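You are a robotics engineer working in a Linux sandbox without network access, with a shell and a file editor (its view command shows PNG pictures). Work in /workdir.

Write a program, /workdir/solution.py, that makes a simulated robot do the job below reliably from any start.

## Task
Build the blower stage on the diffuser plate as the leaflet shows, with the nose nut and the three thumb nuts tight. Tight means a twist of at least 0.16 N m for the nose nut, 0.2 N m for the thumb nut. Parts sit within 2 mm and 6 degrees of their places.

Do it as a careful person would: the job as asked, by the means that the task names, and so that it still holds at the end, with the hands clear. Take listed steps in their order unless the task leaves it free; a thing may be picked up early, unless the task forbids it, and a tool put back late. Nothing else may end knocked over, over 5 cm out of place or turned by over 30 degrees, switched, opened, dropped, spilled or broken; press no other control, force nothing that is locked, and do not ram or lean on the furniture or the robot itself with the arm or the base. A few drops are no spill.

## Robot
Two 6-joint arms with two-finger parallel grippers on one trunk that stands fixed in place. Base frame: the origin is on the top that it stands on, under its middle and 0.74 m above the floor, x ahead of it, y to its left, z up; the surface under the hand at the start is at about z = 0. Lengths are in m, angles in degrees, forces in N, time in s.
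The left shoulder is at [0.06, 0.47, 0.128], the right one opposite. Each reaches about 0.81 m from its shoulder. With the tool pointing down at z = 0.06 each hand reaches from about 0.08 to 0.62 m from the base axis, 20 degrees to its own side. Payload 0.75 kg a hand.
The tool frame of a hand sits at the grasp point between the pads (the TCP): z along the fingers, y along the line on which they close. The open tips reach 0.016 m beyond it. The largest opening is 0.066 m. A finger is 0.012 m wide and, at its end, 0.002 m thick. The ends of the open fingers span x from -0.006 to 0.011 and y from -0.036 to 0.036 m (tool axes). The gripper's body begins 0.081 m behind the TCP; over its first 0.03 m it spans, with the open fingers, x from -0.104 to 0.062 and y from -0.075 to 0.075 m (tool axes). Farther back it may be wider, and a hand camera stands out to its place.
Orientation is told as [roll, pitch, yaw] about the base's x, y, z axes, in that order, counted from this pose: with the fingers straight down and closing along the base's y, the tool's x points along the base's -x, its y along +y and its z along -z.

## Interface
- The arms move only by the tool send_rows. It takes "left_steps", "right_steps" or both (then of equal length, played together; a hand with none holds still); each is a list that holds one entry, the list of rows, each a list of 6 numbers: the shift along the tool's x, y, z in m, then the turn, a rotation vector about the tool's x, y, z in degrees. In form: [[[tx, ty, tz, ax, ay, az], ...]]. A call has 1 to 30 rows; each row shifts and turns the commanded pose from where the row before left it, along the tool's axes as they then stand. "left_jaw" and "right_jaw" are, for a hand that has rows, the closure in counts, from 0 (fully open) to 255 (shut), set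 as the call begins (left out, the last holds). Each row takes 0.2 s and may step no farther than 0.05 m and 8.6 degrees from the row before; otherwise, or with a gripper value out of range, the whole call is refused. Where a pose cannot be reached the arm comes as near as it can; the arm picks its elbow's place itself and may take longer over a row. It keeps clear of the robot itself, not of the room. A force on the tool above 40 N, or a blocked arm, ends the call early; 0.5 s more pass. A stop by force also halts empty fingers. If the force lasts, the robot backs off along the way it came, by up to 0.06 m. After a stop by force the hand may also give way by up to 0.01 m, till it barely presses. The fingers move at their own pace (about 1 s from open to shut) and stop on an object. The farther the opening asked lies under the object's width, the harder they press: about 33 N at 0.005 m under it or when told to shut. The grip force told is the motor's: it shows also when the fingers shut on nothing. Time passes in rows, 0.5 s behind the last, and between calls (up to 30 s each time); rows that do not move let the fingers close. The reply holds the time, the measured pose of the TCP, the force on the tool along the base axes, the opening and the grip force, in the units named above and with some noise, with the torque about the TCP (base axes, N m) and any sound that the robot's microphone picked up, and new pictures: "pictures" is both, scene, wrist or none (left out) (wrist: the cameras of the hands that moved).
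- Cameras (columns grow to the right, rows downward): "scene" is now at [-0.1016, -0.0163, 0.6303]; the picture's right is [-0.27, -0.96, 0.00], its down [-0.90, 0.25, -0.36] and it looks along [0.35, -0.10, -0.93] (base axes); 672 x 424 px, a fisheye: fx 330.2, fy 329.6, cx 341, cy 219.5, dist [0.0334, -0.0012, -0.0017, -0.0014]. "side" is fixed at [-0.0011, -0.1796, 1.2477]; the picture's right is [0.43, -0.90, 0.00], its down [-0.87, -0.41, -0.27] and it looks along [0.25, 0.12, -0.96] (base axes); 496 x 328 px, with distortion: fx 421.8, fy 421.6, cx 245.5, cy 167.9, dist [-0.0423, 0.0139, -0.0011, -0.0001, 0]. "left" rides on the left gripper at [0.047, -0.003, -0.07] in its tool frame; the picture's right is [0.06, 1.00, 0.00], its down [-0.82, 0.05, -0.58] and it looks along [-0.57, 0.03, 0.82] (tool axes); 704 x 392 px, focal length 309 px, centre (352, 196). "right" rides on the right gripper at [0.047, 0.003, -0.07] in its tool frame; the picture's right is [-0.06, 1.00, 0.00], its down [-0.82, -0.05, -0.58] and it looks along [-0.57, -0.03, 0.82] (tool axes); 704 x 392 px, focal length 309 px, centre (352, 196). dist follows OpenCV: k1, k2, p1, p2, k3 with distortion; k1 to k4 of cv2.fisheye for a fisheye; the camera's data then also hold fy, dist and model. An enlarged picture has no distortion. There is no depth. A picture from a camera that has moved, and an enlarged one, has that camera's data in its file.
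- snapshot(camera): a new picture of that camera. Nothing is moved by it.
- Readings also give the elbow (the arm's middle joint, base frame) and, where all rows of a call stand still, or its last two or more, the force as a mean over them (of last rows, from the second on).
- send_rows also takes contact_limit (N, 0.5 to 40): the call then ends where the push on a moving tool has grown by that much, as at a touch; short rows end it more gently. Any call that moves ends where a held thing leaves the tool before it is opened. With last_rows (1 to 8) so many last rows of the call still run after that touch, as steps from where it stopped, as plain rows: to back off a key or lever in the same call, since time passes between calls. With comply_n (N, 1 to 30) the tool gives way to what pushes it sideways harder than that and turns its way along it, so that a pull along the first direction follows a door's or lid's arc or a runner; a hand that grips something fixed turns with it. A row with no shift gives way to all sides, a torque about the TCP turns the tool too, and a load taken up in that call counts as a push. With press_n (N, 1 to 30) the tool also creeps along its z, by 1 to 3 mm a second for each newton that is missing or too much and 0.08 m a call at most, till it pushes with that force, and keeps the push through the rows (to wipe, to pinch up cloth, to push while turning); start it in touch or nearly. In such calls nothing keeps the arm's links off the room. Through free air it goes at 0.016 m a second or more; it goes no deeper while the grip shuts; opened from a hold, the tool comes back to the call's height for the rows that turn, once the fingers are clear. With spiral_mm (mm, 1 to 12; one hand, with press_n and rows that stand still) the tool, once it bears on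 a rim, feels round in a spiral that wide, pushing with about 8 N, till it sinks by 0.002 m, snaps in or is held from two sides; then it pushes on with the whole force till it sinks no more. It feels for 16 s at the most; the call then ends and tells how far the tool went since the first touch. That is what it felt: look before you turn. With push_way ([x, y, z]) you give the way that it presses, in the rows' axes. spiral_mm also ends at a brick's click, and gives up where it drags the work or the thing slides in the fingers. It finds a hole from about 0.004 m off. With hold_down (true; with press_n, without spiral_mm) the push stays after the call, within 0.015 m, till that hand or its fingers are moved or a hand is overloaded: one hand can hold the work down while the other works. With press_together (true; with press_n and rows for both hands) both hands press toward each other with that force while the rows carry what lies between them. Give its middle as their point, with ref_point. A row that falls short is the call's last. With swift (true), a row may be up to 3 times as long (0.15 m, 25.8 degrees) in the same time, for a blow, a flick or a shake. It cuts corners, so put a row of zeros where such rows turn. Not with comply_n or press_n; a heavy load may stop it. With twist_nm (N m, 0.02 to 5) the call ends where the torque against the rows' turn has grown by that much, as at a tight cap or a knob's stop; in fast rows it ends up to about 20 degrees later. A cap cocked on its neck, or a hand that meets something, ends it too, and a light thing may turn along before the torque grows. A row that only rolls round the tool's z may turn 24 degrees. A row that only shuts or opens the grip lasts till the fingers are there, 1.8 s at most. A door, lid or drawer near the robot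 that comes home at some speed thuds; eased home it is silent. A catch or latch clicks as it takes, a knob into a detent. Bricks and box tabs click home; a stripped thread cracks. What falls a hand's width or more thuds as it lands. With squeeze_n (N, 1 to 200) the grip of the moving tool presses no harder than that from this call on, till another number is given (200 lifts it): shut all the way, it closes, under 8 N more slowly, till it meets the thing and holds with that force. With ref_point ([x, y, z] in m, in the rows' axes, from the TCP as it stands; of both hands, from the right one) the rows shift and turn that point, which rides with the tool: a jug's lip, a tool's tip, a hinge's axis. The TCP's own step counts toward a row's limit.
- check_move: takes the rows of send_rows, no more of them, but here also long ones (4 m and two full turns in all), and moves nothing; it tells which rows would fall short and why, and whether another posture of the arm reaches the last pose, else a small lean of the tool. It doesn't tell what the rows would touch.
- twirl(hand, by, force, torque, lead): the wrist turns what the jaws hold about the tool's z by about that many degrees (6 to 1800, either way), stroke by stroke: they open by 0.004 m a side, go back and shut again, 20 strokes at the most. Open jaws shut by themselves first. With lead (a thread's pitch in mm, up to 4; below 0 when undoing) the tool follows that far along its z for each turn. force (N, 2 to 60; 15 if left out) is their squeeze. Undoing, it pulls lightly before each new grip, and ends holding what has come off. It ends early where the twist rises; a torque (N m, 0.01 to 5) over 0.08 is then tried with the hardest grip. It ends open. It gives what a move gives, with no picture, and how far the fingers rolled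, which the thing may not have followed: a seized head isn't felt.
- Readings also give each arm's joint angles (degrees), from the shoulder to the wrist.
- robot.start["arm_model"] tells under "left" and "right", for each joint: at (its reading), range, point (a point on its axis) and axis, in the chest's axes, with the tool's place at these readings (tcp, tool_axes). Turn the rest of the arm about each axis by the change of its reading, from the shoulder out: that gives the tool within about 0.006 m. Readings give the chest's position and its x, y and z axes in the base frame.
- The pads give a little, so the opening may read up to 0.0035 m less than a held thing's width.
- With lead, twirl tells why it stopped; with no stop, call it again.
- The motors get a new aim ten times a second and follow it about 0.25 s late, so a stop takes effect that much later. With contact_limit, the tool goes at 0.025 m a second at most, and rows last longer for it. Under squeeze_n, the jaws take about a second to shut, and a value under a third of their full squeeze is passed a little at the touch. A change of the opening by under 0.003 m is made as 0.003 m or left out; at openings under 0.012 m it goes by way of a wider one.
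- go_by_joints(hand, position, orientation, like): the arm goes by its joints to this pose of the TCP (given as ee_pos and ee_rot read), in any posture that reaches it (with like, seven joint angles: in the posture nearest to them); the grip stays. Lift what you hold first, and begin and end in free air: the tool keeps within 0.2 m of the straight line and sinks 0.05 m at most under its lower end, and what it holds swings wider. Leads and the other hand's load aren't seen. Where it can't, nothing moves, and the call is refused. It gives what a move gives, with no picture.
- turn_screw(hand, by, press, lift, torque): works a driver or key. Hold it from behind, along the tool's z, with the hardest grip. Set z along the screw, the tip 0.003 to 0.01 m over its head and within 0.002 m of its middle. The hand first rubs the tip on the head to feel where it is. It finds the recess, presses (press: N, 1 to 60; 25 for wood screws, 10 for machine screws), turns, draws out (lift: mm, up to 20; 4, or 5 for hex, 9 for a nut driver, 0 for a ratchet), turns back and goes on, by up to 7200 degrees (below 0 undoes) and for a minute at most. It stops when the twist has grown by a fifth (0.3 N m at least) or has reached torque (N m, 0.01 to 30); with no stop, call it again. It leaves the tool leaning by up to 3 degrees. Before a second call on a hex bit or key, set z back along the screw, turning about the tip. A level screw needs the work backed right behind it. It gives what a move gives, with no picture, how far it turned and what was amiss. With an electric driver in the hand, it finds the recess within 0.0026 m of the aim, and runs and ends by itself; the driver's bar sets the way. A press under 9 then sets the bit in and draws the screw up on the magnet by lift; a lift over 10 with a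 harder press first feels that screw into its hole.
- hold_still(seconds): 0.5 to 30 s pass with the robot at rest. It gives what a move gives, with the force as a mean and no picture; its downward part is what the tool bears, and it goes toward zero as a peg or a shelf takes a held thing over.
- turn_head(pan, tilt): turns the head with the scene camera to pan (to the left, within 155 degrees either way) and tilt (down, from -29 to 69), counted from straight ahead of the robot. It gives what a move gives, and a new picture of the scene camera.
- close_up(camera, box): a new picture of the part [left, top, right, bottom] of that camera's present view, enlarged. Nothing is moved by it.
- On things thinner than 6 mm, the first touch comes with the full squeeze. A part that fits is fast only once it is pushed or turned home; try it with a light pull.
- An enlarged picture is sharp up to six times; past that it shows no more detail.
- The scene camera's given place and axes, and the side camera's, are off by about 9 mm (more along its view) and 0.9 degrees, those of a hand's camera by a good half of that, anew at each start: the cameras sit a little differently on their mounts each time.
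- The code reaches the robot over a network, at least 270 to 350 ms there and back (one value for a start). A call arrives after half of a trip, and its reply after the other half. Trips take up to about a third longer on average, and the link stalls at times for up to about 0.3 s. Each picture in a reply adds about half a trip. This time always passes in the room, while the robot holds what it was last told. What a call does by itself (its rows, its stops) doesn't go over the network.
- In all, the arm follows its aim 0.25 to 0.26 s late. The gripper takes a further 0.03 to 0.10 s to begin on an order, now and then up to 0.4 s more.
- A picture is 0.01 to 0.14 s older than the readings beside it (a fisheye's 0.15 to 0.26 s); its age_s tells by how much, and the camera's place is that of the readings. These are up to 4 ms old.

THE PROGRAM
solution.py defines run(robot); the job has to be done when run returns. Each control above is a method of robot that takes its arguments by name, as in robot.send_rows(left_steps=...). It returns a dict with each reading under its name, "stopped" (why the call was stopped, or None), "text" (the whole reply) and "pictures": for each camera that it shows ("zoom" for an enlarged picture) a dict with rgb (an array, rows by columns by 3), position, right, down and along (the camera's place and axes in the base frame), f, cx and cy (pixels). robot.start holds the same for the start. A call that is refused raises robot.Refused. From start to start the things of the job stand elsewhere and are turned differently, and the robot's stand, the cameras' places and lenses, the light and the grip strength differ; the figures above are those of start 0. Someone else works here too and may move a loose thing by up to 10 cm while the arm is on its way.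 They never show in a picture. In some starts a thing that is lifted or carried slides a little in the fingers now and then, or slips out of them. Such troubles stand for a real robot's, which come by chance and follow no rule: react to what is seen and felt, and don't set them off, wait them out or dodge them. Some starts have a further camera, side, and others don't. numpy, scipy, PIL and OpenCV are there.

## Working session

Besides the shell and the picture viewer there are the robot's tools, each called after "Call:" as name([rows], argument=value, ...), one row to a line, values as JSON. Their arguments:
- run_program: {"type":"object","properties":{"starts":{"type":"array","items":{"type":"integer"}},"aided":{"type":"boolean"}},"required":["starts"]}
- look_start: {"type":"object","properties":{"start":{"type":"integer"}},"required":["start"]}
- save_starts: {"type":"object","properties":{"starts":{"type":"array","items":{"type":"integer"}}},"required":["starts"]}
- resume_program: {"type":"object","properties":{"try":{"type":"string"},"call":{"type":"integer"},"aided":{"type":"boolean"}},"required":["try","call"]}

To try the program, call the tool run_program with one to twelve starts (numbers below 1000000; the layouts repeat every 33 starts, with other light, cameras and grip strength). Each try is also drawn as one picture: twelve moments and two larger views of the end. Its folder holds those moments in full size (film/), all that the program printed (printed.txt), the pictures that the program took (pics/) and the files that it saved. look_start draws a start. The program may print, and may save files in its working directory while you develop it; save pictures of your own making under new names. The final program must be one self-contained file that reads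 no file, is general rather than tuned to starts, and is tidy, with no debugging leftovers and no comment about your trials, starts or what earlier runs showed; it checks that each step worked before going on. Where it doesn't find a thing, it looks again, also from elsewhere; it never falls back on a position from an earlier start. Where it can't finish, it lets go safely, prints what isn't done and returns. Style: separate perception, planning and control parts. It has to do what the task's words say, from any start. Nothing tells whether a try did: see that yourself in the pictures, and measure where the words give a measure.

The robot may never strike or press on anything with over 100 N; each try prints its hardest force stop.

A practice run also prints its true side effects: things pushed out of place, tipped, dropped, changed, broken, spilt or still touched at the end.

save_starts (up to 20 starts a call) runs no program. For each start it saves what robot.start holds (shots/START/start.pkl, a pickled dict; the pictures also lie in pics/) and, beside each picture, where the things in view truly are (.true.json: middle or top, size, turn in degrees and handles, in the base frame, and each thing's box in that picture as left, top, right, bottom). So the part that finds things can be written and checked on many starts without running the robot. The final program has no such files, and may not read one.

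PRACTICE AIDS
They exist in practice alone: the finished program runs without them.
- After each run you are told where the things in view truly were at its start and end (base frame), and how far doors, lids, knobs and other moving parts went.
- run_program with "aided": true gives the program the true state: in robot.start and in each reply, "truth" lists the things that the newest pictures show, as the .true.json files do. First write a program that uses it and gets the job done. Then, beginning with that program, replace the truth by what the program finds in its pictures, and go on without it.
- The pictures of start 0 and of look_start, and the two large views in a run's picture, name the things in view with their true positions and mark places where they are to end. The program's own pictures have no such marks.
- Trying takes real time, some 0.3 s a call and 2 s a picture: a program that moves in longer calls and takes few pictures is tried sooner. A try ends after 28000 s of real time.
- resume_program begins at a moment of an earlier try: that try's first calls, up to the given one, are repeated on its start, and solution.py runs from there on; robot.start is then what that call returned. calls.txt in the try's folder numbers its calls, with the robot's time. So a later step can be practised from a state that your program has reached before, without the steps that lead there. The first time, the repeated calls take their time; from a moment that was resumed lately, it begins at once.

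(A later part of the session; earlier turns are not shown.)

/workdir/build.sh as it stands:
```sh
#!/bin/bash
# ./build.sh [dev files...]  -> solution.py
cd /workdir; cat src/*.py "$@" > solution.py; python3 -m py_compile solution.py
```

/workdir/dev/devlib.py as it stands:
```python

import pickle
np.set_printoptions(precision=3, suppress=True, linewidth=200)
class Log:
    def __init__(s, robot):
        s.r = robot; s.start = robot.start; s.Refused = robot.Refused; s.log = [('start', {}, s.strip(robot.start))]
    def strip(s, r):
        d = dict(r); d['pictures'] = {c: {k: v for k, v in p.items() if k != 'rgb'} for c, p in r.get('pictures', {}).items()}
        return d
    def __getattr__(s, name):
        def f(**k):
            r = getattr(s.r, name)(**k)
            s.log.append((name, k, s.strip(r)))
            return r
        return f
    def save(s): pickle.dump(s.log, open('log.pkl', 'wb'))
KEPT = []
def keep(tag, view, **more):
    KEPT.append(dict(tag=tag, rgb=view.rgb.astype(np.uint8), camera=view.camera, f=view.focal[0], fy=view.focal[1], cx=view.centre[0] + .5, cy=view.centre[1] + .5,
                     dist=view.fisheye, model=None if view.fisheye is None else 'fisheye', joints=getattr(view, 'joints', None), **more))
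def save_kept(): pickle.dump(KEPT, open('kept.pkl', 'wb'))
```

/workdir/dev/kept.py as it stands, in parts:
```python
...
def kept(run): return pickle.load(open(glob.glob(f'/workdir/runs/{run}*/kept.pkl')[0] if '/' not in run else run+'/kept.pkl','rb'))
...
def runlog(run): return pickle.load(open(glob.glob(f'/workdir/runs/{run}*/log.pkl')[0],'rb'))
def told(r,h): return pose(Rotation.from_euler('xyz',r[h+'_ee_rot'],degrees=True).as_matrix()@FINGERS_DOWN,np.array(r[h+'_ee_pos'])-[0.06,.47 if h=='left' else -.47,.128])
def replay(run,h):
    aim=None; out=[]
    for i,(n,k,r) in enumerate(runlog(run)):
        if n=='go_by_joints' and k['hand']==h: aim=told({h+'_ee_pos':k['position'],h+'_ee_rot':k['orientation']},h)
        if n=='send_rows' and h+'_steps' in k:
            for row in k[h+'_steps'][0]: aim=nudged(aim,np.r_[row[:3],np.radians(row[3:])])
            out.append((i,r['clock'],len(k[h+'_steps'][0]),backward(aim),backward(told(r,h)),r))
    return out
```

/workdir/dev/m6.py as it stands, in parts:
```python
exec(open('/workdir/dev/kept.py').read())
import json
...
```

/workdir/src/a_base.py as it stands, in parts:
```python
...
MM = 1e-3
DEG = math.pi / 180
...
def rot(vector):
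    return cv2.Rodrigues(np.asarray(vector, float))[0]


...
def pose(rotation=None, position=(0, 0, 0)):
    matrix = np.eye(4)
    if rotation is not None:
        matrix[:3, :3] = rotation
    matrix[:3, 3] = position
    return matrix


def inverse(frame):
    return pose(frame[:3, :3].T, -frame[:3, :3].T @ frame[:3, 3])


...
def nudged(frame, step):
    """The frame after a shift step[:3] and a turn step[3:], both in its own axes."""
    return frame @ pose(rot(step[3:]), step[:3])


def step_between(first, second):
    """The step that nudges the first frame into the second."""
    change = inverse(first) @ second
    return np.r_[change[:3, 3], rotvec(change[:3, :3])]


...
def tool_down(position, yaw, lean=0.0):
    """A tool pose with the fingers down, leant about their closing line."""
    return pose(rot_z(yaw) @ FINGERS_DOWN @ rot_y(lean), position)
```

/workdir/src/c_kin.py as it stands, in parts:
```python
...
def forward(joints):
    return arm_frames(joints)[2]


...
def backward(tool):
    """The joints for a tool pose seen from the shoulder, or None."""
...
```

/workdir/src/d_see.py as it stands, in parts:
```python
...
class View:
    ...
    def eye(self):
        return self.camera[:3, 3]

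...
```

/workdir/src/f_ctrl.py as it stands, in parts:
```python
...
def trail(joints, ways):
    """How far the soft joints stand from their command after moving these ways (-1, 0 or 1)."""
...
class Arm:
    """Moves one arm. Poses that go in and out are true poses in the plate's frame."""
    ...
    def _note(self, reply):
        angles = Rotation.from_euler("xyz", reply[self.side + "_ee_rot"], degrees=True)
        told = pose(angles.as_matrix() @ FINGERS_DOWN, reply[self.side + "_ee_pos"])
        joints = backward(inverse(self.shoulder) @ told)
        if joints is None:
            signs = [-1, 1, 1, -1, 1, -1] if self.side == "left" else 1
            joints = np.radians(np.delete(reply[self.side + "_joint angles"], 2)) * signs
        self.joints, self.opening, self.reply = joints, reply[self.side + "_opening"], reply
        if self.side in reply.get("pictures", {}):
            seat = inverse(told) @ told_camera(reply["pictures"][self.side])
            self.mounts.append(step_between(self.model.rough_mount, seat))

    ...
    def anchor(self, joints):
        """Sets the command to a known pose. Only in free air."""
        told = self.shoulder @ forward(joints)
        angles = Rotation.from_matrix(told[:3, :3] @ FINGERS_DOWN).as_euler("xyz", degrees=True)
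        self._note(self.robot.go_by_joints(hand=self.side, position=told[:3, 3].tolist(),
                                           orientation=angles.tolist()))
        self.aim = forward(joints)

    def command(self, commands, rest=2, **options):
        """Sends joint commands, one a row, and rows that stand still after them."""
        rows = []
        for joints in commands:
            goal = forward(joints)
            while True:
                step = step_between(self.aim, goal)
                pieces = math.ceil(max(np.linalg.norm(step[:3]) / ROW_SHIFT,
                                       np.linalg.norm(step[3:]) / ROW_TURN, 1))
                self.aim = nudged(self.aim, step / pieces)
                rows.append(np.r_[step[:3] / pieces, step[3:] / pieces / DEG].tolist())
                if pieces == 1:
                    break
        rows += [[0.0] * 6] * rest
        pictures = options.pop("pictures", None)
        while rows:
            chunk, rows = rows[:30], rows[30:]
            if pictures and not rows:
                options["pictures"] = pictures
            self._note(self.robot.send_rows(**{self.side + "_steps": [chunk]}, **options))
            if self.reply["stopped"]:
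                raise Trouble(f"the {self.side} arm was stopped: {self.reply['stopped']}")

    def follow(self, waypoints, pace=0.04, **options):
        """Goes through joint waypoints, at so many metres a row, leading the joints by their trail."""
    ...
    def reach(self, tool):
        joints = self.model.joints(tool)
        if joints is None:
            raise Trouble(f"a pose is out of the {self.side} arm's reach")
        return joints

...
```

View /workdir/start0/pics/000_scene.png

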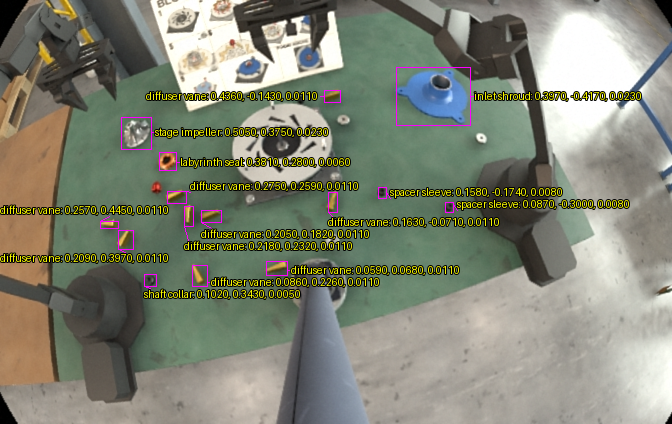

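```bash
cd /workdir && ls runs runs/010_start0 runs/010_start0/* | head -80; cat runs/010_start0/printed.txt; cat dev/e7.py; cat runs/011*/printed.txt | head -60
```

```text
runs/010_start0/calls.txt
runs/010_start0/film.png
runs/010_start0/kept.pkl
runs/010_start0/log.pkl
runs/010_start0/printed.txt
runs/010_start0/solution.py

runs:
002_start1
004_start0
005_start0
006_start0
007_start0
007_start1
008_start0
008_start1
009_start0
010_start0
011_start3

runs/010_start0:
calls.txt
film
film.png
kept.pkl
log.pkl
pics
printed.txt
solution.py

runs/010_start0/film:
00_0s.png
01_13s.png
02_31s.png
03_43s.png
04_55s.png
05_73s.png
06_84s.png
07_102s.png
08_113s.png
09_127s.png
10_150s.png
11_164s.png

runs/010_start0/pics:
000_left.json
000_left.png
000_right.json
000_right.png
000_scene.json
000_scene.png
000_side.json
000_side.png
005_right.json
005_right.png
012_zoom.json
012_zoom.png
015_zoom.json
015_zoom.png
018_zoom.json
018_zoom.png
026_zoom.json
026_zoom.png
029_zoom.json
029_zoom.png
039_zoom.json
039_zoom.png
049_zoom.json
049_zoom.png
057_zoom.json
057_zoom.png
066_zoom.json
066_zoom.png
076_zoom.json
076_zoom.png
086_zoom.json
086_zoom.png
096_zoom.json
096_zoom.png
106_zoom.json
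pick e=[-0.18 -0.3   1.19] [-0.09  0.15 -0.06] 0.75 [-146.3  -70.8   -0.2]
 open 0.037 32.8 16.1
 held 0.66 [ 0.32 -0.11 -1.55] [ 0.11 -0.89  0.17] 0.037
 held 0.77 [ 0.18 -0.01 -0.44] [ 0.5  -0.54  0.19] 0.037
 held 0.8 [ 0.   -0.02 -0.05] [ 0.03 -0.13  0.12] 0.037
(0, 0, 0) before [ 0.42 -1.15  7.9 ] 0.01 after [0.09 1.99 1.89] 0.07 more [-0.04  2.53  1.58] -0.01 [1.0, 1.8, 19.1]
 held 0.62 [-1.94  0.16  0.49] [ 0.5  -5.91  0.57] 0.037
 held 0.79 [-1.02  0.31  1.24] [-0.02 -1.15 -0.03] 0.037
(0, 0.8, 0) before [-0.08  0.99  7.44] -0.12 after [-0.34  1.66  0.13] 0.06 more [-0.47  1.99 -0.09] 0.18 [1.4, 0.7, 19.2]
 held 0.79 [-0.3  -0.02 -0.14] [ 0.2  -1.05 -0.2 ] 0.037
(0, -0.8, 0) before [ 0.47 -1.48  7.56] -0.05 after [-0.64  0.91  4.89] 0.44 more [-0.68  2.42  3.81] 0.47 [2.9, 0.5, 19.3]
 held 0.76 [ 1.45 -0.48 -3.57] [-0.6  -4.34 -0.46] 0.037
(0, 1.3, 0) before [0.4  1.18 8.08] 0.09 after [-1.06  2.28  7.95] 0.22 more [-2.34  3.74  7.45] 0.22 [3.2, 5.1, 9.4]
 held 0.8 [-2.17  0.09  0.22] [-0.08 -6.71  0.47] 0.037
(0, -1.3, 0) before [ 0.35  1.52 12.33] 0.2 after [-0.33  3.09 11.2 ] 0.56 more [-0.62  3.74 10.79] 0.53 [7.0, 3.9, 8.8]
 held 0.79 [-0.66  0.17  1.32] [ 0.06  0.33 -0.01] 0.037
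(1.2, 0, 0) before [ 2.89 -0.76  5.9 ] -0.24 after [1.71 1.95 4.76] 0.13 more [1.45 2.69 3.75] 0.3 [-3.3, -3.9, 20.1]
 held 0.78 [ 0.04 -0.05 -1.74] [-0.98 -1.55  0.99] 0.037
(-1.2, 0, 0) before [0.7  2.15 9.63] 0.29 after [0.87 2.38 4.68] 0.3 more [0.78 2.4  4.33] 0.34 [1.0, -6.4, 24.5]
 held 0.79 [-0.35 -0.04 -0.46] [-0.27 -2.76 -0.7 ] 0.037
(0, 0, 2.5) before [ 0.22 -0.5   7.28] 2.56 after [-0.32  0.69  6.02] 3.08 more [-0.79  1.6   5.66] 3.01 [3.9, 2.7, 9.3]
 held 0.79 [-0.15  0.02  0.  ] [ 0.15  0.17 -0.45] 0.037
(0, 1.9, 0) before [1.95 1.35 5.6 ] -0.1 after [1.26 2.84 5.18] 0.17 more [1.11 3.08 5.06] 0.15 [-3.7, -8.1, 28.7]
 held 0.8 [-0.11 -0.05 -0.53] [-0.08 -1.02 -0.17] 0.037
(0, -1.9, 0) before [-1.54  3.52 15.64] 0.75 after [1.38 1.97 5.85] 0.2 more [1.35 1.98 5.87] 0.11 [2.1, -2.0, 29.3]
 held 0.81 [-0.05 -0.04 -0.03] [-0.1  -0.8  -0.13] 0.037
(0, 0, 0) before [-2.02  4.03 15.94] 0.26 after [2.44 2.19 5.98] -0.33 more [1.73 2.98 5.68] -0.31 [-0.7, -2.6, 33.0]
 held 0.74 [-0.09 -0.05  0.05] [-0.04 -0.54 -0.06] 0.037
seat 0.5602836879432624 [-0.671  0.175  0.072 -0.02  -0.01  -0.315]

def run(robot):
    robot = Log(robot)
    try: main(robot)
    finally: robot.save()
def main(robot):
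    rng = np.random.default_rng(0)
    for h, y in (('right', -1), ('left', 1)):
        a = Arm(robot, h, np.eye(4)); a.anchor(backward(inverse(a.shoulder) @ tool_down([0.3, .5 * y, 0.25], 0)))
        a.follow([a.reach(tool_down([.3, .12 * y, .16], .5)), a.reach(tool_down([.3, .12 * y, .14], .5))])
        c = backward(a.aim); c[1:3] = (a.joints - trail(a.joints, np.zeros(6)))[1:3]; a.command([c], rest=0); q0 = a.joints
        for up, n, hold in [(1, 1, 1), (1, 2, 1), (1, 4, 1), (2, 1, 1), (2, 3, 1), (1.5, 2, 0)]:
            E = []
            for k in range(10):
                t = c.copy(); t[3:] += rng.uniform(-.3, .3, 3) * DEG; s = t.copy(); s[3:] -= (up + .6) * DEG; s2 = t.copy(); s2[3:] -= up * DEG
                a.command([s] * (1 + hold) + [s2 + (t - s2) * (i + 1) / n for i in range(n)], rest=0); E.append(a.joints - t)
            E = np.degrees(E); print(h, (up, n, hold), 'mean', E.mean(0)[3:].round(2), 'std', E.std(0).round(3), 'drift', np.degrees(a.joints - q0)[:3].round(2))
        # shoulder-only descents
        for k in range(3):
            q1 = a.joints; c = backward(a.aim); c[1] = q1[1] - trail(q1, np.ones(6))[1]
            a.command([c + np.array([0, .33 * (i + 1), 0, 0, 0, 0]) * DEG for i in range(3)], rest=0); print('  down', np.degrees(a.joints - q1).round(2))
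            q1 = a.joints; c[1] = q1[1] - trail(q1, -np.ones(6))[1]
            a.command([c - np.array([0, .33 * (i + 1), 0, 0, 0, 0]) * DEG for i in range(3)], rest=0); print('  up  ', np.degrees(a.joints - q1).round(2))
        a.follow([a.reach(tool_down([.3, .5 * y, .25], 0))])
right (1, 1, 1) mean [-0.23 -0.13 -0.28] std [0.054 0.034 0.054 0.153 0.189 0.162] drift [ 0.29 -0.12 -0.11]
right (1, 2, 1) mean [-0.18 -0.16 -0.23] std [0.021 0.022 0.036 0.095 0.218 0.107] drift [ 0.24 -0.17 -0.1 ]
right (1, 4, 1) mean [-0.19 -0.12 -0.19] std [0.07  0.046 0.06  0.143 0.155 0.167] drift [ 0.37 -0.32  0.04]
right (2, 1, 1) mean [-0.38 -0.28 -0.04] std [0.039 0.037 0.062 0.148 0.18  0.161] drift [ 0.39 -0.38  0.18]
right (2, 3, 1) mean [-0.29 -0.3  -0.  ] std [0.034 0.04  0.056 0.123 0.194 0.142] drift [ 0.49 -0.48  0.33]
right (1.5, 2, 0) mean [-0.19 -0.39 -0.09] std [0.03  0.033 0.115 0.079 0.245 0.154] drift [ 0.46 -0.48  0.54]
  down [-0.09  0.69  0.07  0.38  0.39 -0.18]
  up   [ 0.02 -1.29 -0.1  -0.01  0.27  0.03]
  down [-0.04  0.86 -0.05 -0.08 -0.1  -0.02]
  up   [ 0.04 -1.12 -0.01 -0.01  0.24 -0.06]
  down [ 0.03  0.8  -0.1   0.   -0.26  0.13]
  up   [-0.03 -1.21  0.04  0.03  0.14 -0.04]
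left (1, 1, 1) mean [-0.28 -0.22 -0.11] std [0.014 0.039 0.054 0.098 0.121 0.123] drift [ 0.01 -0.11 -0.11]
left (1, 2, 1) mean [-0.26 -0.11 -0.12] std [0.04  0.055 0.104 0.119 0.164 0.171] drift [-0.08 -0.22 -0.08]
left (1, 4, 1) mean [-0.14 -0.06 -0.22] std [0.046 0.022 0.095 0.082 0.108 0.104] drift [ 0.02 -0.21 -0.36]
left (2, 1, 1) mean [-0.33 -0.15 -0.03] std [0.03  0.036 0.061 0.117 0.118 0.173] drift [ 0.08 -0.18 -0.52]
left (2, 3, 1) mean [-0.23 -0.19 -0.05] std [0.031 0.024 0.076 0.169 0.176 0.118] drift [ 0.13 -0.2  -0.37]
left (1.5, 2, 0) mean [-0.26 -0.21  0.01] std [0.029 0.032 0.069 0.11  0.16  0.126] drift [ 0.22 -0.21 -0.26]
  down [-0.01  1.1  -0.07  0.01  0.18  0.29]
  up   [ 0.   -0.66 -0.    0.04  0.05 -0.01]
  down [-0.1   0.91  0.07  0.2   0.01 -0.24]
  up   [-0.01 -0.63  0.03 -0.05  0.1   0.  ]
  down [ 0.04  1.05  0.06 -0.23 -0.28  0.09]
  up   [-0.05 -0.49 -0.06  0.08  0.35  0.03]
```

```bash
cd /workdir && cat > /tmp/an.py <<'EOF'
exec(open('/workdir/dev/kept.py').read())
L=runlog('011')
print(L[5][2]['text'])
for h in ('right',):
    R=replay('011',h)
    for i,t,n,qc,q,r in R[:45]:
        ja=np.delete(r[h+'_joint angles'],2)
        print(i,t,n,'qc',np.degrees(qc).round(2),'q-qc',np.degrees(q-qc).round(2),'ja-q',(ja-np.degrees(q)).round(2))
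EOF
python3 /tmp/an.py
```

```text
clock: 10.2
left_ee_pos: [0.2703, 0.1068, 0.2858]
left_ee_rot: [0.5, 0.3, 0.0]
left_wrist_force: [1.8, -0.9, 1.3]
left_ft_torque: [0.11, 0.05, 0.0]
left_opening: 0.066
left_grasp_force: 0.0
left_joint angles: [60.0, 14.6, 0.0, 59.6, 0.0, 106.4, 59.9]
left_elbow: [0.127, 0.3549, 0.4031]
right_ee_pos: [0.3019, -0.1215, 0.1381]
right_ee_rot: [-0.8, -0.1, 28.5]
right_wrist_force: [0.2, -1.4, -1.1]
right_ft_torque: [0.09, -0.14, 0.03]
right_opening: 0.066
right_grasp_force: 0.0
right_joint angles: [55.6, 14.4, 0.0, 88.3, -0.7, 77.6, 27.2]
right_elbow: [0.135, -0.3609, 0.404]
right joints allow a turn about the tool's z of: [140.0, -200.0]
chest position: [-0.0001, -0.0, 0.1279]
chest axes: [[1.0, 0.0, 0.0], [0.0, 1.0, 0.0], [0.0, 0.0, 1.0]]
head pan, tilt: [-14.4, 68.8]
2 6.1 16 qc [55.71 14.06 88.42 -0.22 77.38 27.13] q-qc [-0.3   0.36 -0.07  0.13  0.11 -0.21] ja-q [-0.01 -0.02  0.05 -0.01  0.1  -0.03]
3 7.2 1 qc [55.71 13.28 87.88 -0.22 77.38 27.13] q-qc [-0.29  1.18  0.44  0.13  0.11 -0.19] ja-q [ 0.08  0.04  0.08 -0.01  0.01 -0.04]
4 8.7 3 qc [55.71 13.28 87.88 -0.14 77.25 26.86] q-qc [-0.21  1.17  0.38 -0.09 -0.17 -0.51] ja-q [-0.   -0.05  0.05  0.03  0.03 -0.05]
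5 10.2 3 qc [55.71 13.28 87.88 -0.51 77.57 27.38] q-qc [-0.12  1.16  0.35 -0.27  0.04 -0.12] ja-q [ 0.01 -0.04  0.07  0.08 -0.01 -0.06]
6 11.8 3 qc [55.71 13.28 87.88 -0.16 77.52 27.16] q-qc [-0.1   1.12  0.39 -0.3  -0.63 -0.24] ja-q [-0.01  0.   -0.07  0.06  0.11 -0.02]
7 13.3 3 qc [55.71 13.28 87.88  0.04 77.57 26.83] q-qc [-0.08  1.14  0.36 -0.09 -0.1  -0.29] ja-q [-0.03 -0.01 -0.04  0.05  0.02 -0.04]
8 14.8 3 qc [55.71 13.28 87.88 -0.01 77.1  27.27] q-qc [-0.09  1.11  0.33 -0.04 -0.23 -0.44] ja-q [-0.02  0.01 -0.01 -0.05  0.03 -0.03]
9 16.2 3 qc [55.71 13.28 87.88 -0.41 77.6  27.16] q-qc [-0.06  1.16  0.2  -0.09  0.02 -0.39] ja-q [ 0.05 -0.03  0.02  0.   -0.02 -0.06]
10 17.8 3 qc [55.71 13.28 87.88 -0.34 77.34 26.85] q-qc [-0.08  1.12  0.28 -0.44 -0.07 -0.24] ja-q [ 0.07  0.01 -0.06 -0.02  0.03 -0.01]
11 19.2 3 qc [55.71 13.28 87.88 -0.45 77.49 27.22] q-qc [-0.07  1.09  0.28 -0.2  -0.14 -0.34] ja-q [ 0.06  0.03 -0.06  0.04  0.06  0.01]
12 20.6 3 qc [55.71 13.28 87.88 -0.15 77.31 27.43] q-qc [-0.03  1.09  0.28 -0.26  0.03 -0.36] ja-q [ 0.01  0.03 -0.06  0.01 -0.05 -0.08]
13 22.1 3 qc [55.71 13.28 87.88  0.07 77.5  27.22] q-qc [ 0.    1.06  0.32 -0.53 -0.03  0.09] ja-q [-0.01  0.07 -0.    0.06  0.03 -0.11]
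14 23.8 4 qc [55.71 13.28 87.88 -0.11 77.32 26.91] q-qc [-0.11  1.06  0.35 -0.21 -0.5  -0.24] ja-q [-0.    0.07 -0.03  0.02  0.08  0.02]
15 25.4 4 qc [55.71 13.28 87.88 -0.09 77.4  27.02] q-qc [-0.05  1.06  0.32 -0.37  0.07 -0.06] ja-q [ 0.04  0.07 -0.   -0.04  0.03 -0.06]
16 27.1 4 qc [55.71 13.28 87.88 -0.23 77.62 27.39] q-qc [-0.03  1.03  0.36 -0.   -0.16 -0.37] ja-q [ 0.02  0.09 -0.04  0.03  0.05 -0.03]
17 28.7 4 qc [55.71 13.28 87.88 -0.31 77.43 27.03] q-qc [-0.03  1.03  0.35 -0.06 -0.23 -0.37] ja-q [ 0.02 -0.   -0.03  0.07  0.1  -0.06]
18 30.4 4 qc [55.71 13.28 87.88 -0.16 77.29 27.07] q-qc [-0.04  1.02  0.36 -0.16 -0.22 -0.23] ja-q [-0.07  0.   -0.04  0.02  0.04 -0.04]
19 32.0 4 qc [55.71 13.28 87.88  0.01 77.22 27.21] q-qc [-0.07  1.04  0.29 -0.2   0.16 -0.32] ja-q [-0.04 -0.01  0.03  0.08  0.02  0.02]
20 33.6 4 qc [55.71 13.28 87.88 -0.47 77.58 27.31] q-qc [-0.07  1.02  0.4  -0.22 -0.38 -0.21] ja-q [-0.04  0.01 -0.08 -0.01  0.09  0.01]
21 35.3 4 qc [55.71 13.28 87.88 -0.38 77.61 26.87] q-qc [-0.06  0.98  0.41 -0.17  0.11 -0.2 ] ja-q [-0.05  0.04  0.01  0.05 -0.02 -0.07]
22 36.9 4 qc [55.71 13.28 87.88 -0.32 77.17 27.1 ] q-qc [-0.07  1.    0.4  -0.14 -0.41 -0.26] ja-q [ 0.06  0.02  0.02 -0.04  0.03 -0.05]
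23 38.6 4 qc [55.71 13.28 87.88 -0.04 77.22 26.86] q-qc [-0.05  1.01  0.34 -0.23 -0.03 -0.04] ja-q [ 0.04  0.01  0.09  0.08  0.01 -0.12]
24 40.7 6 qc [55.71 13.28 87.88 -0.28 77.2  26.89] q-qc [ 0.01  0.96  0.38  0.    0.21 -0.31] ja-q [-0.02  0.06 -0.06  0.07 -0.01 -0.08]
25 42.7 6 qc [55.71 13.28 87.88 -0.17 77.26 27.24] q-qc [-0.03  0.99  0.33 -0.24 -0.31 -0.27] ja-q [ 0.02  0.03 -0.01  0.02  0.05 -0.07]
26 44.8 6 qc [55.71 13.28 87.88 -0.4  77.65 27.05] q-qc [-0.04  0.94  0.39 -0.24 -0.03 -0.24] ja-q [ 0.03  0.09 -0.06  0.04  0.08 -0.01]
27 46.9 6 qc [55.71 13.28 87.88 -0.46 77.46 27.39] q-qc [-0.08  0.98  0.37 -0.    0.03 -0.56] ja-q [-0.03 -0.06  0.05 -0.04  0.01 -0.03]
28 48.9 6 qc [55.71 13.28 87.88 -0.26 77.66 27.13] q-qc [-0.03  1.    0.34 -0.11 -0.2  -0.17] ja-q [ 0.02 -0.08  0.08 -0.03 -0.05  0.04]
29 51.0 6 qc [55.71 13.28 87.88 -0.27 77.46 27.43] q-qc [ 0.07  0.95  0.38 -0.01 -0.03 -0.09] ja-q [-0.08 -0.03  0.04  0.08 -0.03 -0.14]
30 53.1 6 qc [55.71 13.28 87.88  0.05 77.36 27.29] q-qc [ 0.14  0.9   0.51 -0.33 -0.24  0.13] ja-q [ 0.05  0.02  0.01  0.08  0.08 -0.12]
31 55.2 6 qc [55.71 13.28 87.88 -0.22 77.4  27.3 ] q-qc [ 0.11  0.95  0.4  -0.24 -0.13 -0.18] ja-q [-0.02 -0.03  0.12  0.06 -0.07 -0.12]
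32 57.2 6 qc [55.71 13.28 87.88 -0.27 77.52 27.26] q-qc [ 0.05  0.87  0.5  -0.33 -0.31 -0.16] ja-q [ 0.03  0.05 -0.08 -0.    0.09  0.  ]
33 59.2 6 qc [55.71 13.28 87.88  0.04 77.15 27.27] q-qc [ 0.09  0.86  0.47 -0.41 -0.13 -0.09] ja-q [ 0.    0.06 -0.05  0.07 -0.02 -0.08]
34 60.7 3 qc [55.71 13.28 87.88  0.04 77.66 26.84] q-qc [ 0.05  0.89  0.49 -0.22 -0.56 -0.14] ja-q [ 0.04  0.03  0.03 -0.02 -0.01  0.  ]
35 62.2 3 qc [55.71 13.28 87.88 -0.   77.67 27.41] q-qc [ 0.2   0.88  0.56 -0.55 -0.44  0.02] ja-q [-0.01  0.04 -0.04  0.05  0.07 -0.03]
36 63.7 3 qc [55.71 13.28 87.88 -0.43 77.67 27.37] q-qc [ 0.15  0.88  0.61 -0.53 -0.39  0.11] ja-q [-0.06  0.04 -0.09  0.06  0.12 -0.08]
37 65.2 3 qc [55.71 13.28 87.88 -0.03 77.37 26.97] q-qc [ 0.17  0.86  0.59 -0.48 -0.52 -0.18] ja-q [-0.08  0.06 -0.07  0.11  0.04 -0.09]
38 66.6 3 qc [55.71 13.28 87.88 -0.04 77.64 26.99] q-qc [ 0.13  0.83  0.63 -0.46 -0.12  0.16] ja-q [-0.04  0.09 -0.11  0.    0.08 -0.15]
39 68.1 3 qc [55.71 13.28 87.88 -0.2  77.35 27.39] q-qc [ 0.1   0.86  0.54 -0.13 -0.07 -0.31] ja-q [-0.01  0.07 -0.01  0.02  0.12 -0.09]
40 69.6 3 qc [55.71 13.28 87.88 -0.5  77.52 27.2 ] q-qc [ 0.11  0.9   0.47 -0.33 -0.32 -0.2 ] ja-q [-0.02  0.02  0.05  0.03 -0.   -0.1 ]
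41 71.0 3 qc [55.71 13.28 87.88 -0.5  77.52 26.84] q-qc [ 0.12  0.9   0.44 -0.46 -0.09  0.1 ] ja-q [-0.03  0.02  0.08  0.06 -0.02 -0.14]
42 72.6 3 qc [55.71 13.28 87.88 -0.07 77.39 27.39] q-qc [ 0.13  0.79  0.55 -0.44 -0.2   0.16] ja-q [-0.04  0.13 -0.03  0.01  0.01 -0.05]
43 74.3 3 qc [55.71 13.28 87.88 -0.48 77.59 26.87] q-qc [ 0.11  0.81  0.61 -0.16 -0.07 -0.12] ja-q [-0.02  0.02 -0.09  0.04  0.08 -0.06]
44 76.1 5 qc [55.71 13.28 87.88 -0.31 77.34 27.41] q-qc [ 0.09  0.82  0.67 -0.06 -0.47 -0.23] ja-q [ 0.    0.   -0.05 -0.03  0.03 -0.08]
45 78.0 5 qc [55.71 13.28 87.88 -0.18 77.24 26.98] q-qc [ 0.09  0.81  0.71 -0.33 -0.44  0.04] ja-q [ 0.    0.02  0.01  0.11  0.   -0.11]
46 79.9 5 qc [55.71 13.28 87.88  0.01 77.22 26.91] q-qc [ 0.14  0.85  0.63 -0.38 -0.12  0.12] ja-q [-0.05 -0.02  0.09  0.07 -0.   -0.03]
```

```bash
cd /workdir && cat > /tmp/an.py <<'EOF'
exec(open('/workdir/dev/kept.py').read())
def rep(run,h,step):
    aim=None; out=[]
    for i,(n,k,r) in enumerate(runlog(run)):
        if n=='go_by_joints' and k['hand']==h: aim=told({h+'_ee_pos':k['position'],h+'_ee_rot':k['orientation']},h)
        if n=='send_rows' and h+'_steps' in k:
            for row in k[h+'_steps'][0]: aim=step(aim,np.array(row))
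            out.append((i,r['clock'],len(k[h+'_steps'][0]),backward(aim),backward(told(r,h)),r))
    return out
H={'base':lambda a,r:nudged(a,np.r_[r[:3],np.radians(r[3:])]),
   'turnfirst':lambda a,r:a@pose(rot(np.radians(r[3:])))@pose(None,r[:3]),
   'mid':lambda a,r:a@pose(rot(np.radians(r[3:])/2))@pose(None,r[:3])@pose(rot(np.radians(r[3:])/2)),
   'r4':lambda a,r:nudged(a,np.r_[r[:3].round(4),np.radians(r[3:].round(4))]),
   'r41':lambda a,r:nudged(a,np.r_[r[:3].round(4),np.radians(r[3:].round(1))]),
   'euler':lambda a,r:a@pose(Rotation.from_euler('xyz',r[3:],degrees=True).as_matrix(),r[:3]),
   }
for h in ('right','left'):
  for n,f in H.items():
    R=rep('011',h,f)[2:62]
    E=np.degrees([q-qc for i,t,n_,qc,q,r in R])
    print(h,n,'first',E[:10].mean(0).round(2),'last',E[-10:].mean(0).round(2),'std',E.std(0).round(2))
R=rep('011','right',H['base'])[2:32]
for i,t,n,qc,q,r in R:
    e=step_between(forward(qc),forward(q)); print((e[:3]/MM).round(2),(e[3:]/DEG).round(2), np.degrees(qc[3:]-[-0.22*DEG,77.38*DEG,27.13*DEG]).round(2))
EOF
python3 /tmp/an.py
```

```text
right base first [-0.08  1.12  0.32 -0.23 -0.13 -0.28] last [ 0.14  0.75  0.71 -0.19 -0.39 -0.09] std [0.1  0.13 0.16 0.15 0.22 0.18]
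right turnfirst first [-2.3   2.51 -0.82 -0.17 -0.38 -2.51] last [ -5.7   -2.15  14.11  -0.04 -10.93  -5.91] std [1.24 1.69 5.44 0.15 3.83 1.23]
right mid first [-1.19  1.82 -0.26 -0.2  -0.25 -1.39] last [-2.84 -0.37  6.94 -0.11 -5.52 -3.06] std [0.6  0.79 2.62 0.15 1.92 0.61]
right r4 first [-0.09  1.15  0.38 -0.23 -0.22 -0.29] last [ 0.01  1.07  0.13 -0.19 -0.14 -0.22] std [0.05 0.05 0.1  0.15 0.2  0.15]
right r41 first [-0.13  1.31  0.15 -0.39 -0.16 -0.49] last [ 0.16  1.54 -0.55 -0.79  0.55 -0.05] std [0.12 0.23 0.43 0.21 0.57 0.32]
right euler first [ 0.07  1.32  0.06 -0.58  0.23 -0.17] last [ 2.19  3.34 -3.18 -4.86  4.9   1.44] std [0.78 0.74 1.18 1.59 1.71 0.62]
left base first [ 0.09  1.14  0.38 -0.28 -0.22 -0.11] last [ 0.23  1.04  0.06 -0.26 -0.21  0.01] std [0.08 0.07 0.16 0.13 0.15 0.16]
left turnfirst first [-1.74 -0.41  3.51 -0.24 -1.81 -1.94] last [ -5.13  -5.1   18.37  -0.14 -12.41  -5.3 ] std [1.22 1.7  5.4  0.14 3.88 1.23]
left mid first [-0.83  0.37  1.93 -0.26 -1.01 -1.03] last [-2.54 -1.59  8.53 -0.2  -6.06 -2.74] std [0.61 0.7  2.4  0.13 1.87 0.63]
left r4 first [ 0.07  1.17  0.39 -0.28 -0.27 -0.13] last [ 0.04  0.78  0.3  -0.25 -0.2  -0.18] std [0.04 0.17 0.07 0.13 0.15 0.15]
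left r41 first [-0.11  1.03  0.57 -0.15 -0.31 -0.41] last [-0.15  0.89  0.13 -0.09  0.24  0.16] std [0.07 0.34 0.37 0.19 0.53 0.35]
left euler first [ 0.24  1.33  0.08 -0.62  0.17  0.36] last [ 2.39  3.5  -3.68 -5.    4.75  6.85] std [0.79 0.81 1.38 1.6  1.64 2.37]
[ 0.16 -2.15 10.63] [ 0.7   1.19 -0.32] [ 0.08 -0.13 -0.27]
[ 0.68 -2.26 10.41] [ 0.94  1.26 -0.07] [-0.29  0.19  0.25]
[-1.24 -1.33 10.34] [ 0.66  0.65 -0.22] [0.06 0.14 0.03]
[ 0.72 -1.34 10.29] [ 0.71  1.22 -0.23] [ 0.26  0.19 -0.3 ]
[ 0.22 -1.06  9.95] [ 0.59  1.05 -0.36] [ 0.21 -0.28  0.14]
[ 0.5  -0.99  9.61] [ 0.7   1.19 -0.37] [-0.19  0.22  0.03]
[-0.02 -2.25  9.73] [ 0.98  1.   -0.28] [-0.12 -0.04 -0.28]
[ 0.12 -1.29  9.53] [ 0.73  1.01 -0.32] [-0.23  0.11  0.09]
[ 0.7  -1.56  9.51] [ 0.87  1.13 -0.39] [ 0.07 -0.07  0.3 ]
[ 0.35 -2.2   9.5 ] [ 1.08  0.97 -0.03] [0.29 0.12 0.09]
[-0.86 -1.25  9.65] [ 0.59  0.71 -0.18] [ 0.11 -0.06 -0.22]
[ 0.75 -2.18  9.5 ] [ 0.98  1.13 -0.1 ] [ 0.13  0.02 -0.11]
[ 0.78 -0.64  9.5 ] [ 0.56  1.09 -0.34] [-0.01  0.24  0.26]
[ 0.5  -0.7   9.42] [ 0.57  1.   -0.36] [-0.09  0.05 -0.1 ]
[ 0.35 -1.13  9.43] [ 0.66  0.96 -0.23] [ 0.06 -0.09 -0.06]
[ 1.12 -1.9   9.2 ] [ 0.85  1.24 -0.3 ] [ 0.23 -0.16  0.08]
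[-0.14 -1.27  9.63] [ 0.67  0.83 -0.2 ] [-0.25  0.2   0.18]
[ 1.52 -1.85  9.38] [ 0.83  1.27 -0.19] [-0.16  0.23 -0.26]
[-0.05 -1.04  9.56] [ 0.58  0.83 -0.23] [-0.1  -0.21 -0.03]
[ 0.72 -1.65  9.22] [ 0.8   1.07 -0.05] [ 0.18 -0.16 -0.27]
[ 2.24 -1.02  9.09] [ 0.69  1.39 -0.32] [-0.06 -0.18 -0.24]
[-0.15 -1.11  9.04] [ 0.67  0.79 -0.29] [ 0.05 -0.12  0.11]
[ 0.92 -1.64  8.9 ] [ 0.79  1.04 -0.27] [-0.18  0.27 -0.08]
[ 1.33 -1.26  9.2 ] [ 0.63  1.23 -0.49] [-0.24  0.08  0.26]
[ 0.44 -0.85  9.2 ] [ 0.62  0.97 -0.17] [-0.04  0.28  0.  ]
[ 1.65 -0.29  8.99] [ 0.61  1.15 -0.17] [-0.05  0.08  0.3 ]
[ 1.29 -0.73  9.3 ] [ 0.82  0.9  -0.09] [ 0.27 -0.02  0.16]
[ 1.22 -0.58  9.11] [ 0.76  0.98 -0.35] [-0.    0.02  0.17]
[ 0.71 -1.11  9.01] [ 0.76  0.8  -0.3 ] [-0.05  0.14  0.13]
[ 1.18 -1.47  8.81] [ 0.9   0.89 -0.27] [ 0.26 -0.23  0.14]
```

```bash
cd /workdir && python3 - <<'EOF'
import re
s=open('src/f_ctrl.py').read()
s=s.replace("""                self.aim = nudged(self.aim, step / pieces)
                rows.append(np.r_[step[:3] / pieces, step[3:] / pieces / DEG].tolist())
""","""                row = np.r_[(step[:3] / pieces).round(4), (step[3:] / pieces / DEG).round(2)]
                self.aim = nudged(self.aim, np.r_[row[:3], row[3:] * DEG])
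                rows.append(row.tolist())
""")
open('src/f_ctrl.py','w').write(s)
EOF
cat > dev/e8.py <<'EOF'

def run(robot):
    robot = Log(robot)
    try: main(robot)
    finally: robot.save()
def main(robot):
    h, y = 'right', -1
    a = Arm(robot, h, np.eye(4)); a.anchor(backward(inverse(a.shoulder) @ tool_down([0.3, .5 * y, 0.25], 0)))
    a.follow([a.reach(tool_down([.3, .12 * y, .16], .5)), a.reach(tool_down([.3, .12 * y, .14], .5))])
    c = a.joints - trail(a.joints, np.zeros(6)); a.command([c], rest=0)
    def mark(t): robot.log.append(('mark', {'t': t}, None))
    mark('still')
    for k in range(12): a.command([], rest=1)
    mark('same')
    for k in range(10):
        s = c.copy(); s[3:] -= 1.5 * DEG; a.command([s, s, s, c], rest=0); a.command([], rest=1)
    mark('ramp wrist')
    a.command([c - np.r_[0, 0, 0, 1, 1, 1] * DEG], rest=1)
    for d in list(np.arange(-1, 1.01, .07)) + list(np.arange(1, -.4, -.07)): a.command([c + np.r_[0, 0, 0, d, d, d] * DEG], rest=0)
    a.command([c], rest=1)
    for j, amp, st in ((0, .8, .06), (1, 2.6, .13), (2, 2.0, .1)):
        mark(f'ramp {j}')
        e = np.eye(6)[j]
        for d in list(np.arange(0, amp, st)) + list(np.arange(amp, -amp, -st)): a.command([c + e * d * DEG], rest=0)
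        a.command([c + e * DEG * amp / 2, c + e * DEG * amp / 2, c], rest=1)
EOF
./build.sh dev/devlib.py dev/e8.py
```

```text
(no output)
```

Call:
run_program(starts=[3])

```text
start 3: the program ran to its end; ended at 280 s after 250 calls; force stops 0; side effects: none; picture: runs/012_start3/film.png
truly, at the start (base frame, m): diffuser vane middle [0.266, 0.074, 0.011], turned -162.0 degrees; diffuser vane middle [0.393, 0.142, 0.011], turned -87.0 degrees; diffuser vane middle [0.208, 0.246, 0.011], turned -172.0 degrees; diffuser vane middle [0.202, 0.325, 0.011], turned 105.0 degrees; diffuser vane middle [0.382, 0.427, 0.011], turned -94.0 degrees; diffuser vane middle [0.222, 0.164, 0.011], turned -26.0 degrees; diffuser vane middle [0.427, -0.177, 0.011], turned -106.0 degrees; diffuser vane middle [0.48, -0.184, 0.011], turned 28.0 degrees; diffuser vane middle [0.356, 0.055, 0.011], turned 119.0 degrees; shaft collar middle [0.092, 0.193, 0.005], turned -122.0 degrees; labyrinth seal middle [0.199, 0.093, 0.006], turned 163.0 degrees; stage impeller middle [0.363, 0.275, 0.023], turned -138.0 degrees; inlet shroud middle [0.379, -0.491, 0.023], turned 136.0 degrees; spacer sleeve middle [0.477, -0.085, 0.008], turned 125.0 degrees; spacer sleeve middle [0.329, -0.304, 0.008], turned -118.0 degrees; spacer sleeve middle [0.123, -0.283, 0.008], turned -138.0 degrees
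truly, at the end (base frame, m): diffuser vane middle [0.266, 0.074, 0.011], turned -162.0 degrees; diffuser vane middle [0.393, 0.142, 0.011], turned -87.0 degrees; diffuser vane middle [0.208, 0.246, 0.011], turned -172.0 degrees; diffuser vane middle [0.202, 0.325, 0.011], turned 105.0 degrees; diffuser vane middle [0.382, 0.427, 0.011], turned -94.0 degrees; diffuser vane middle [0.222, 0.164, 0.011], turned -26.0 degrees; diffuser vane middle [0.427, -0.177, 0.011], turned -106.0 degrees; diffuser vane middle [0.356, 0.055, 0.011], turned 119.0 degrees; shaft collar middle [0.092, 0.193, 0.005], turned -122.0 degrees; labyrinth seal middle [0.199, 0.093, 0.006], turned 163.0 degrees; stage impeller middle [0.363, 0.275, 0.023], turned -138.0 degrees; inlet shroud middle [0.379, -0.491, 0.023], turned 136.0 degrees; spacer sleeve middle [0.477, -0.085, 0.008], turned 125.0 degrees; spacer sleeve middle [0.329, -0.304, 0.008], turned -118.0 degrees; spacer sleeve middle [0.123, -0.283, 0.008], turned -138.0 degrees; nose nut middle [0.113, 0.128, 0.011], turned -22.0 degrees
```

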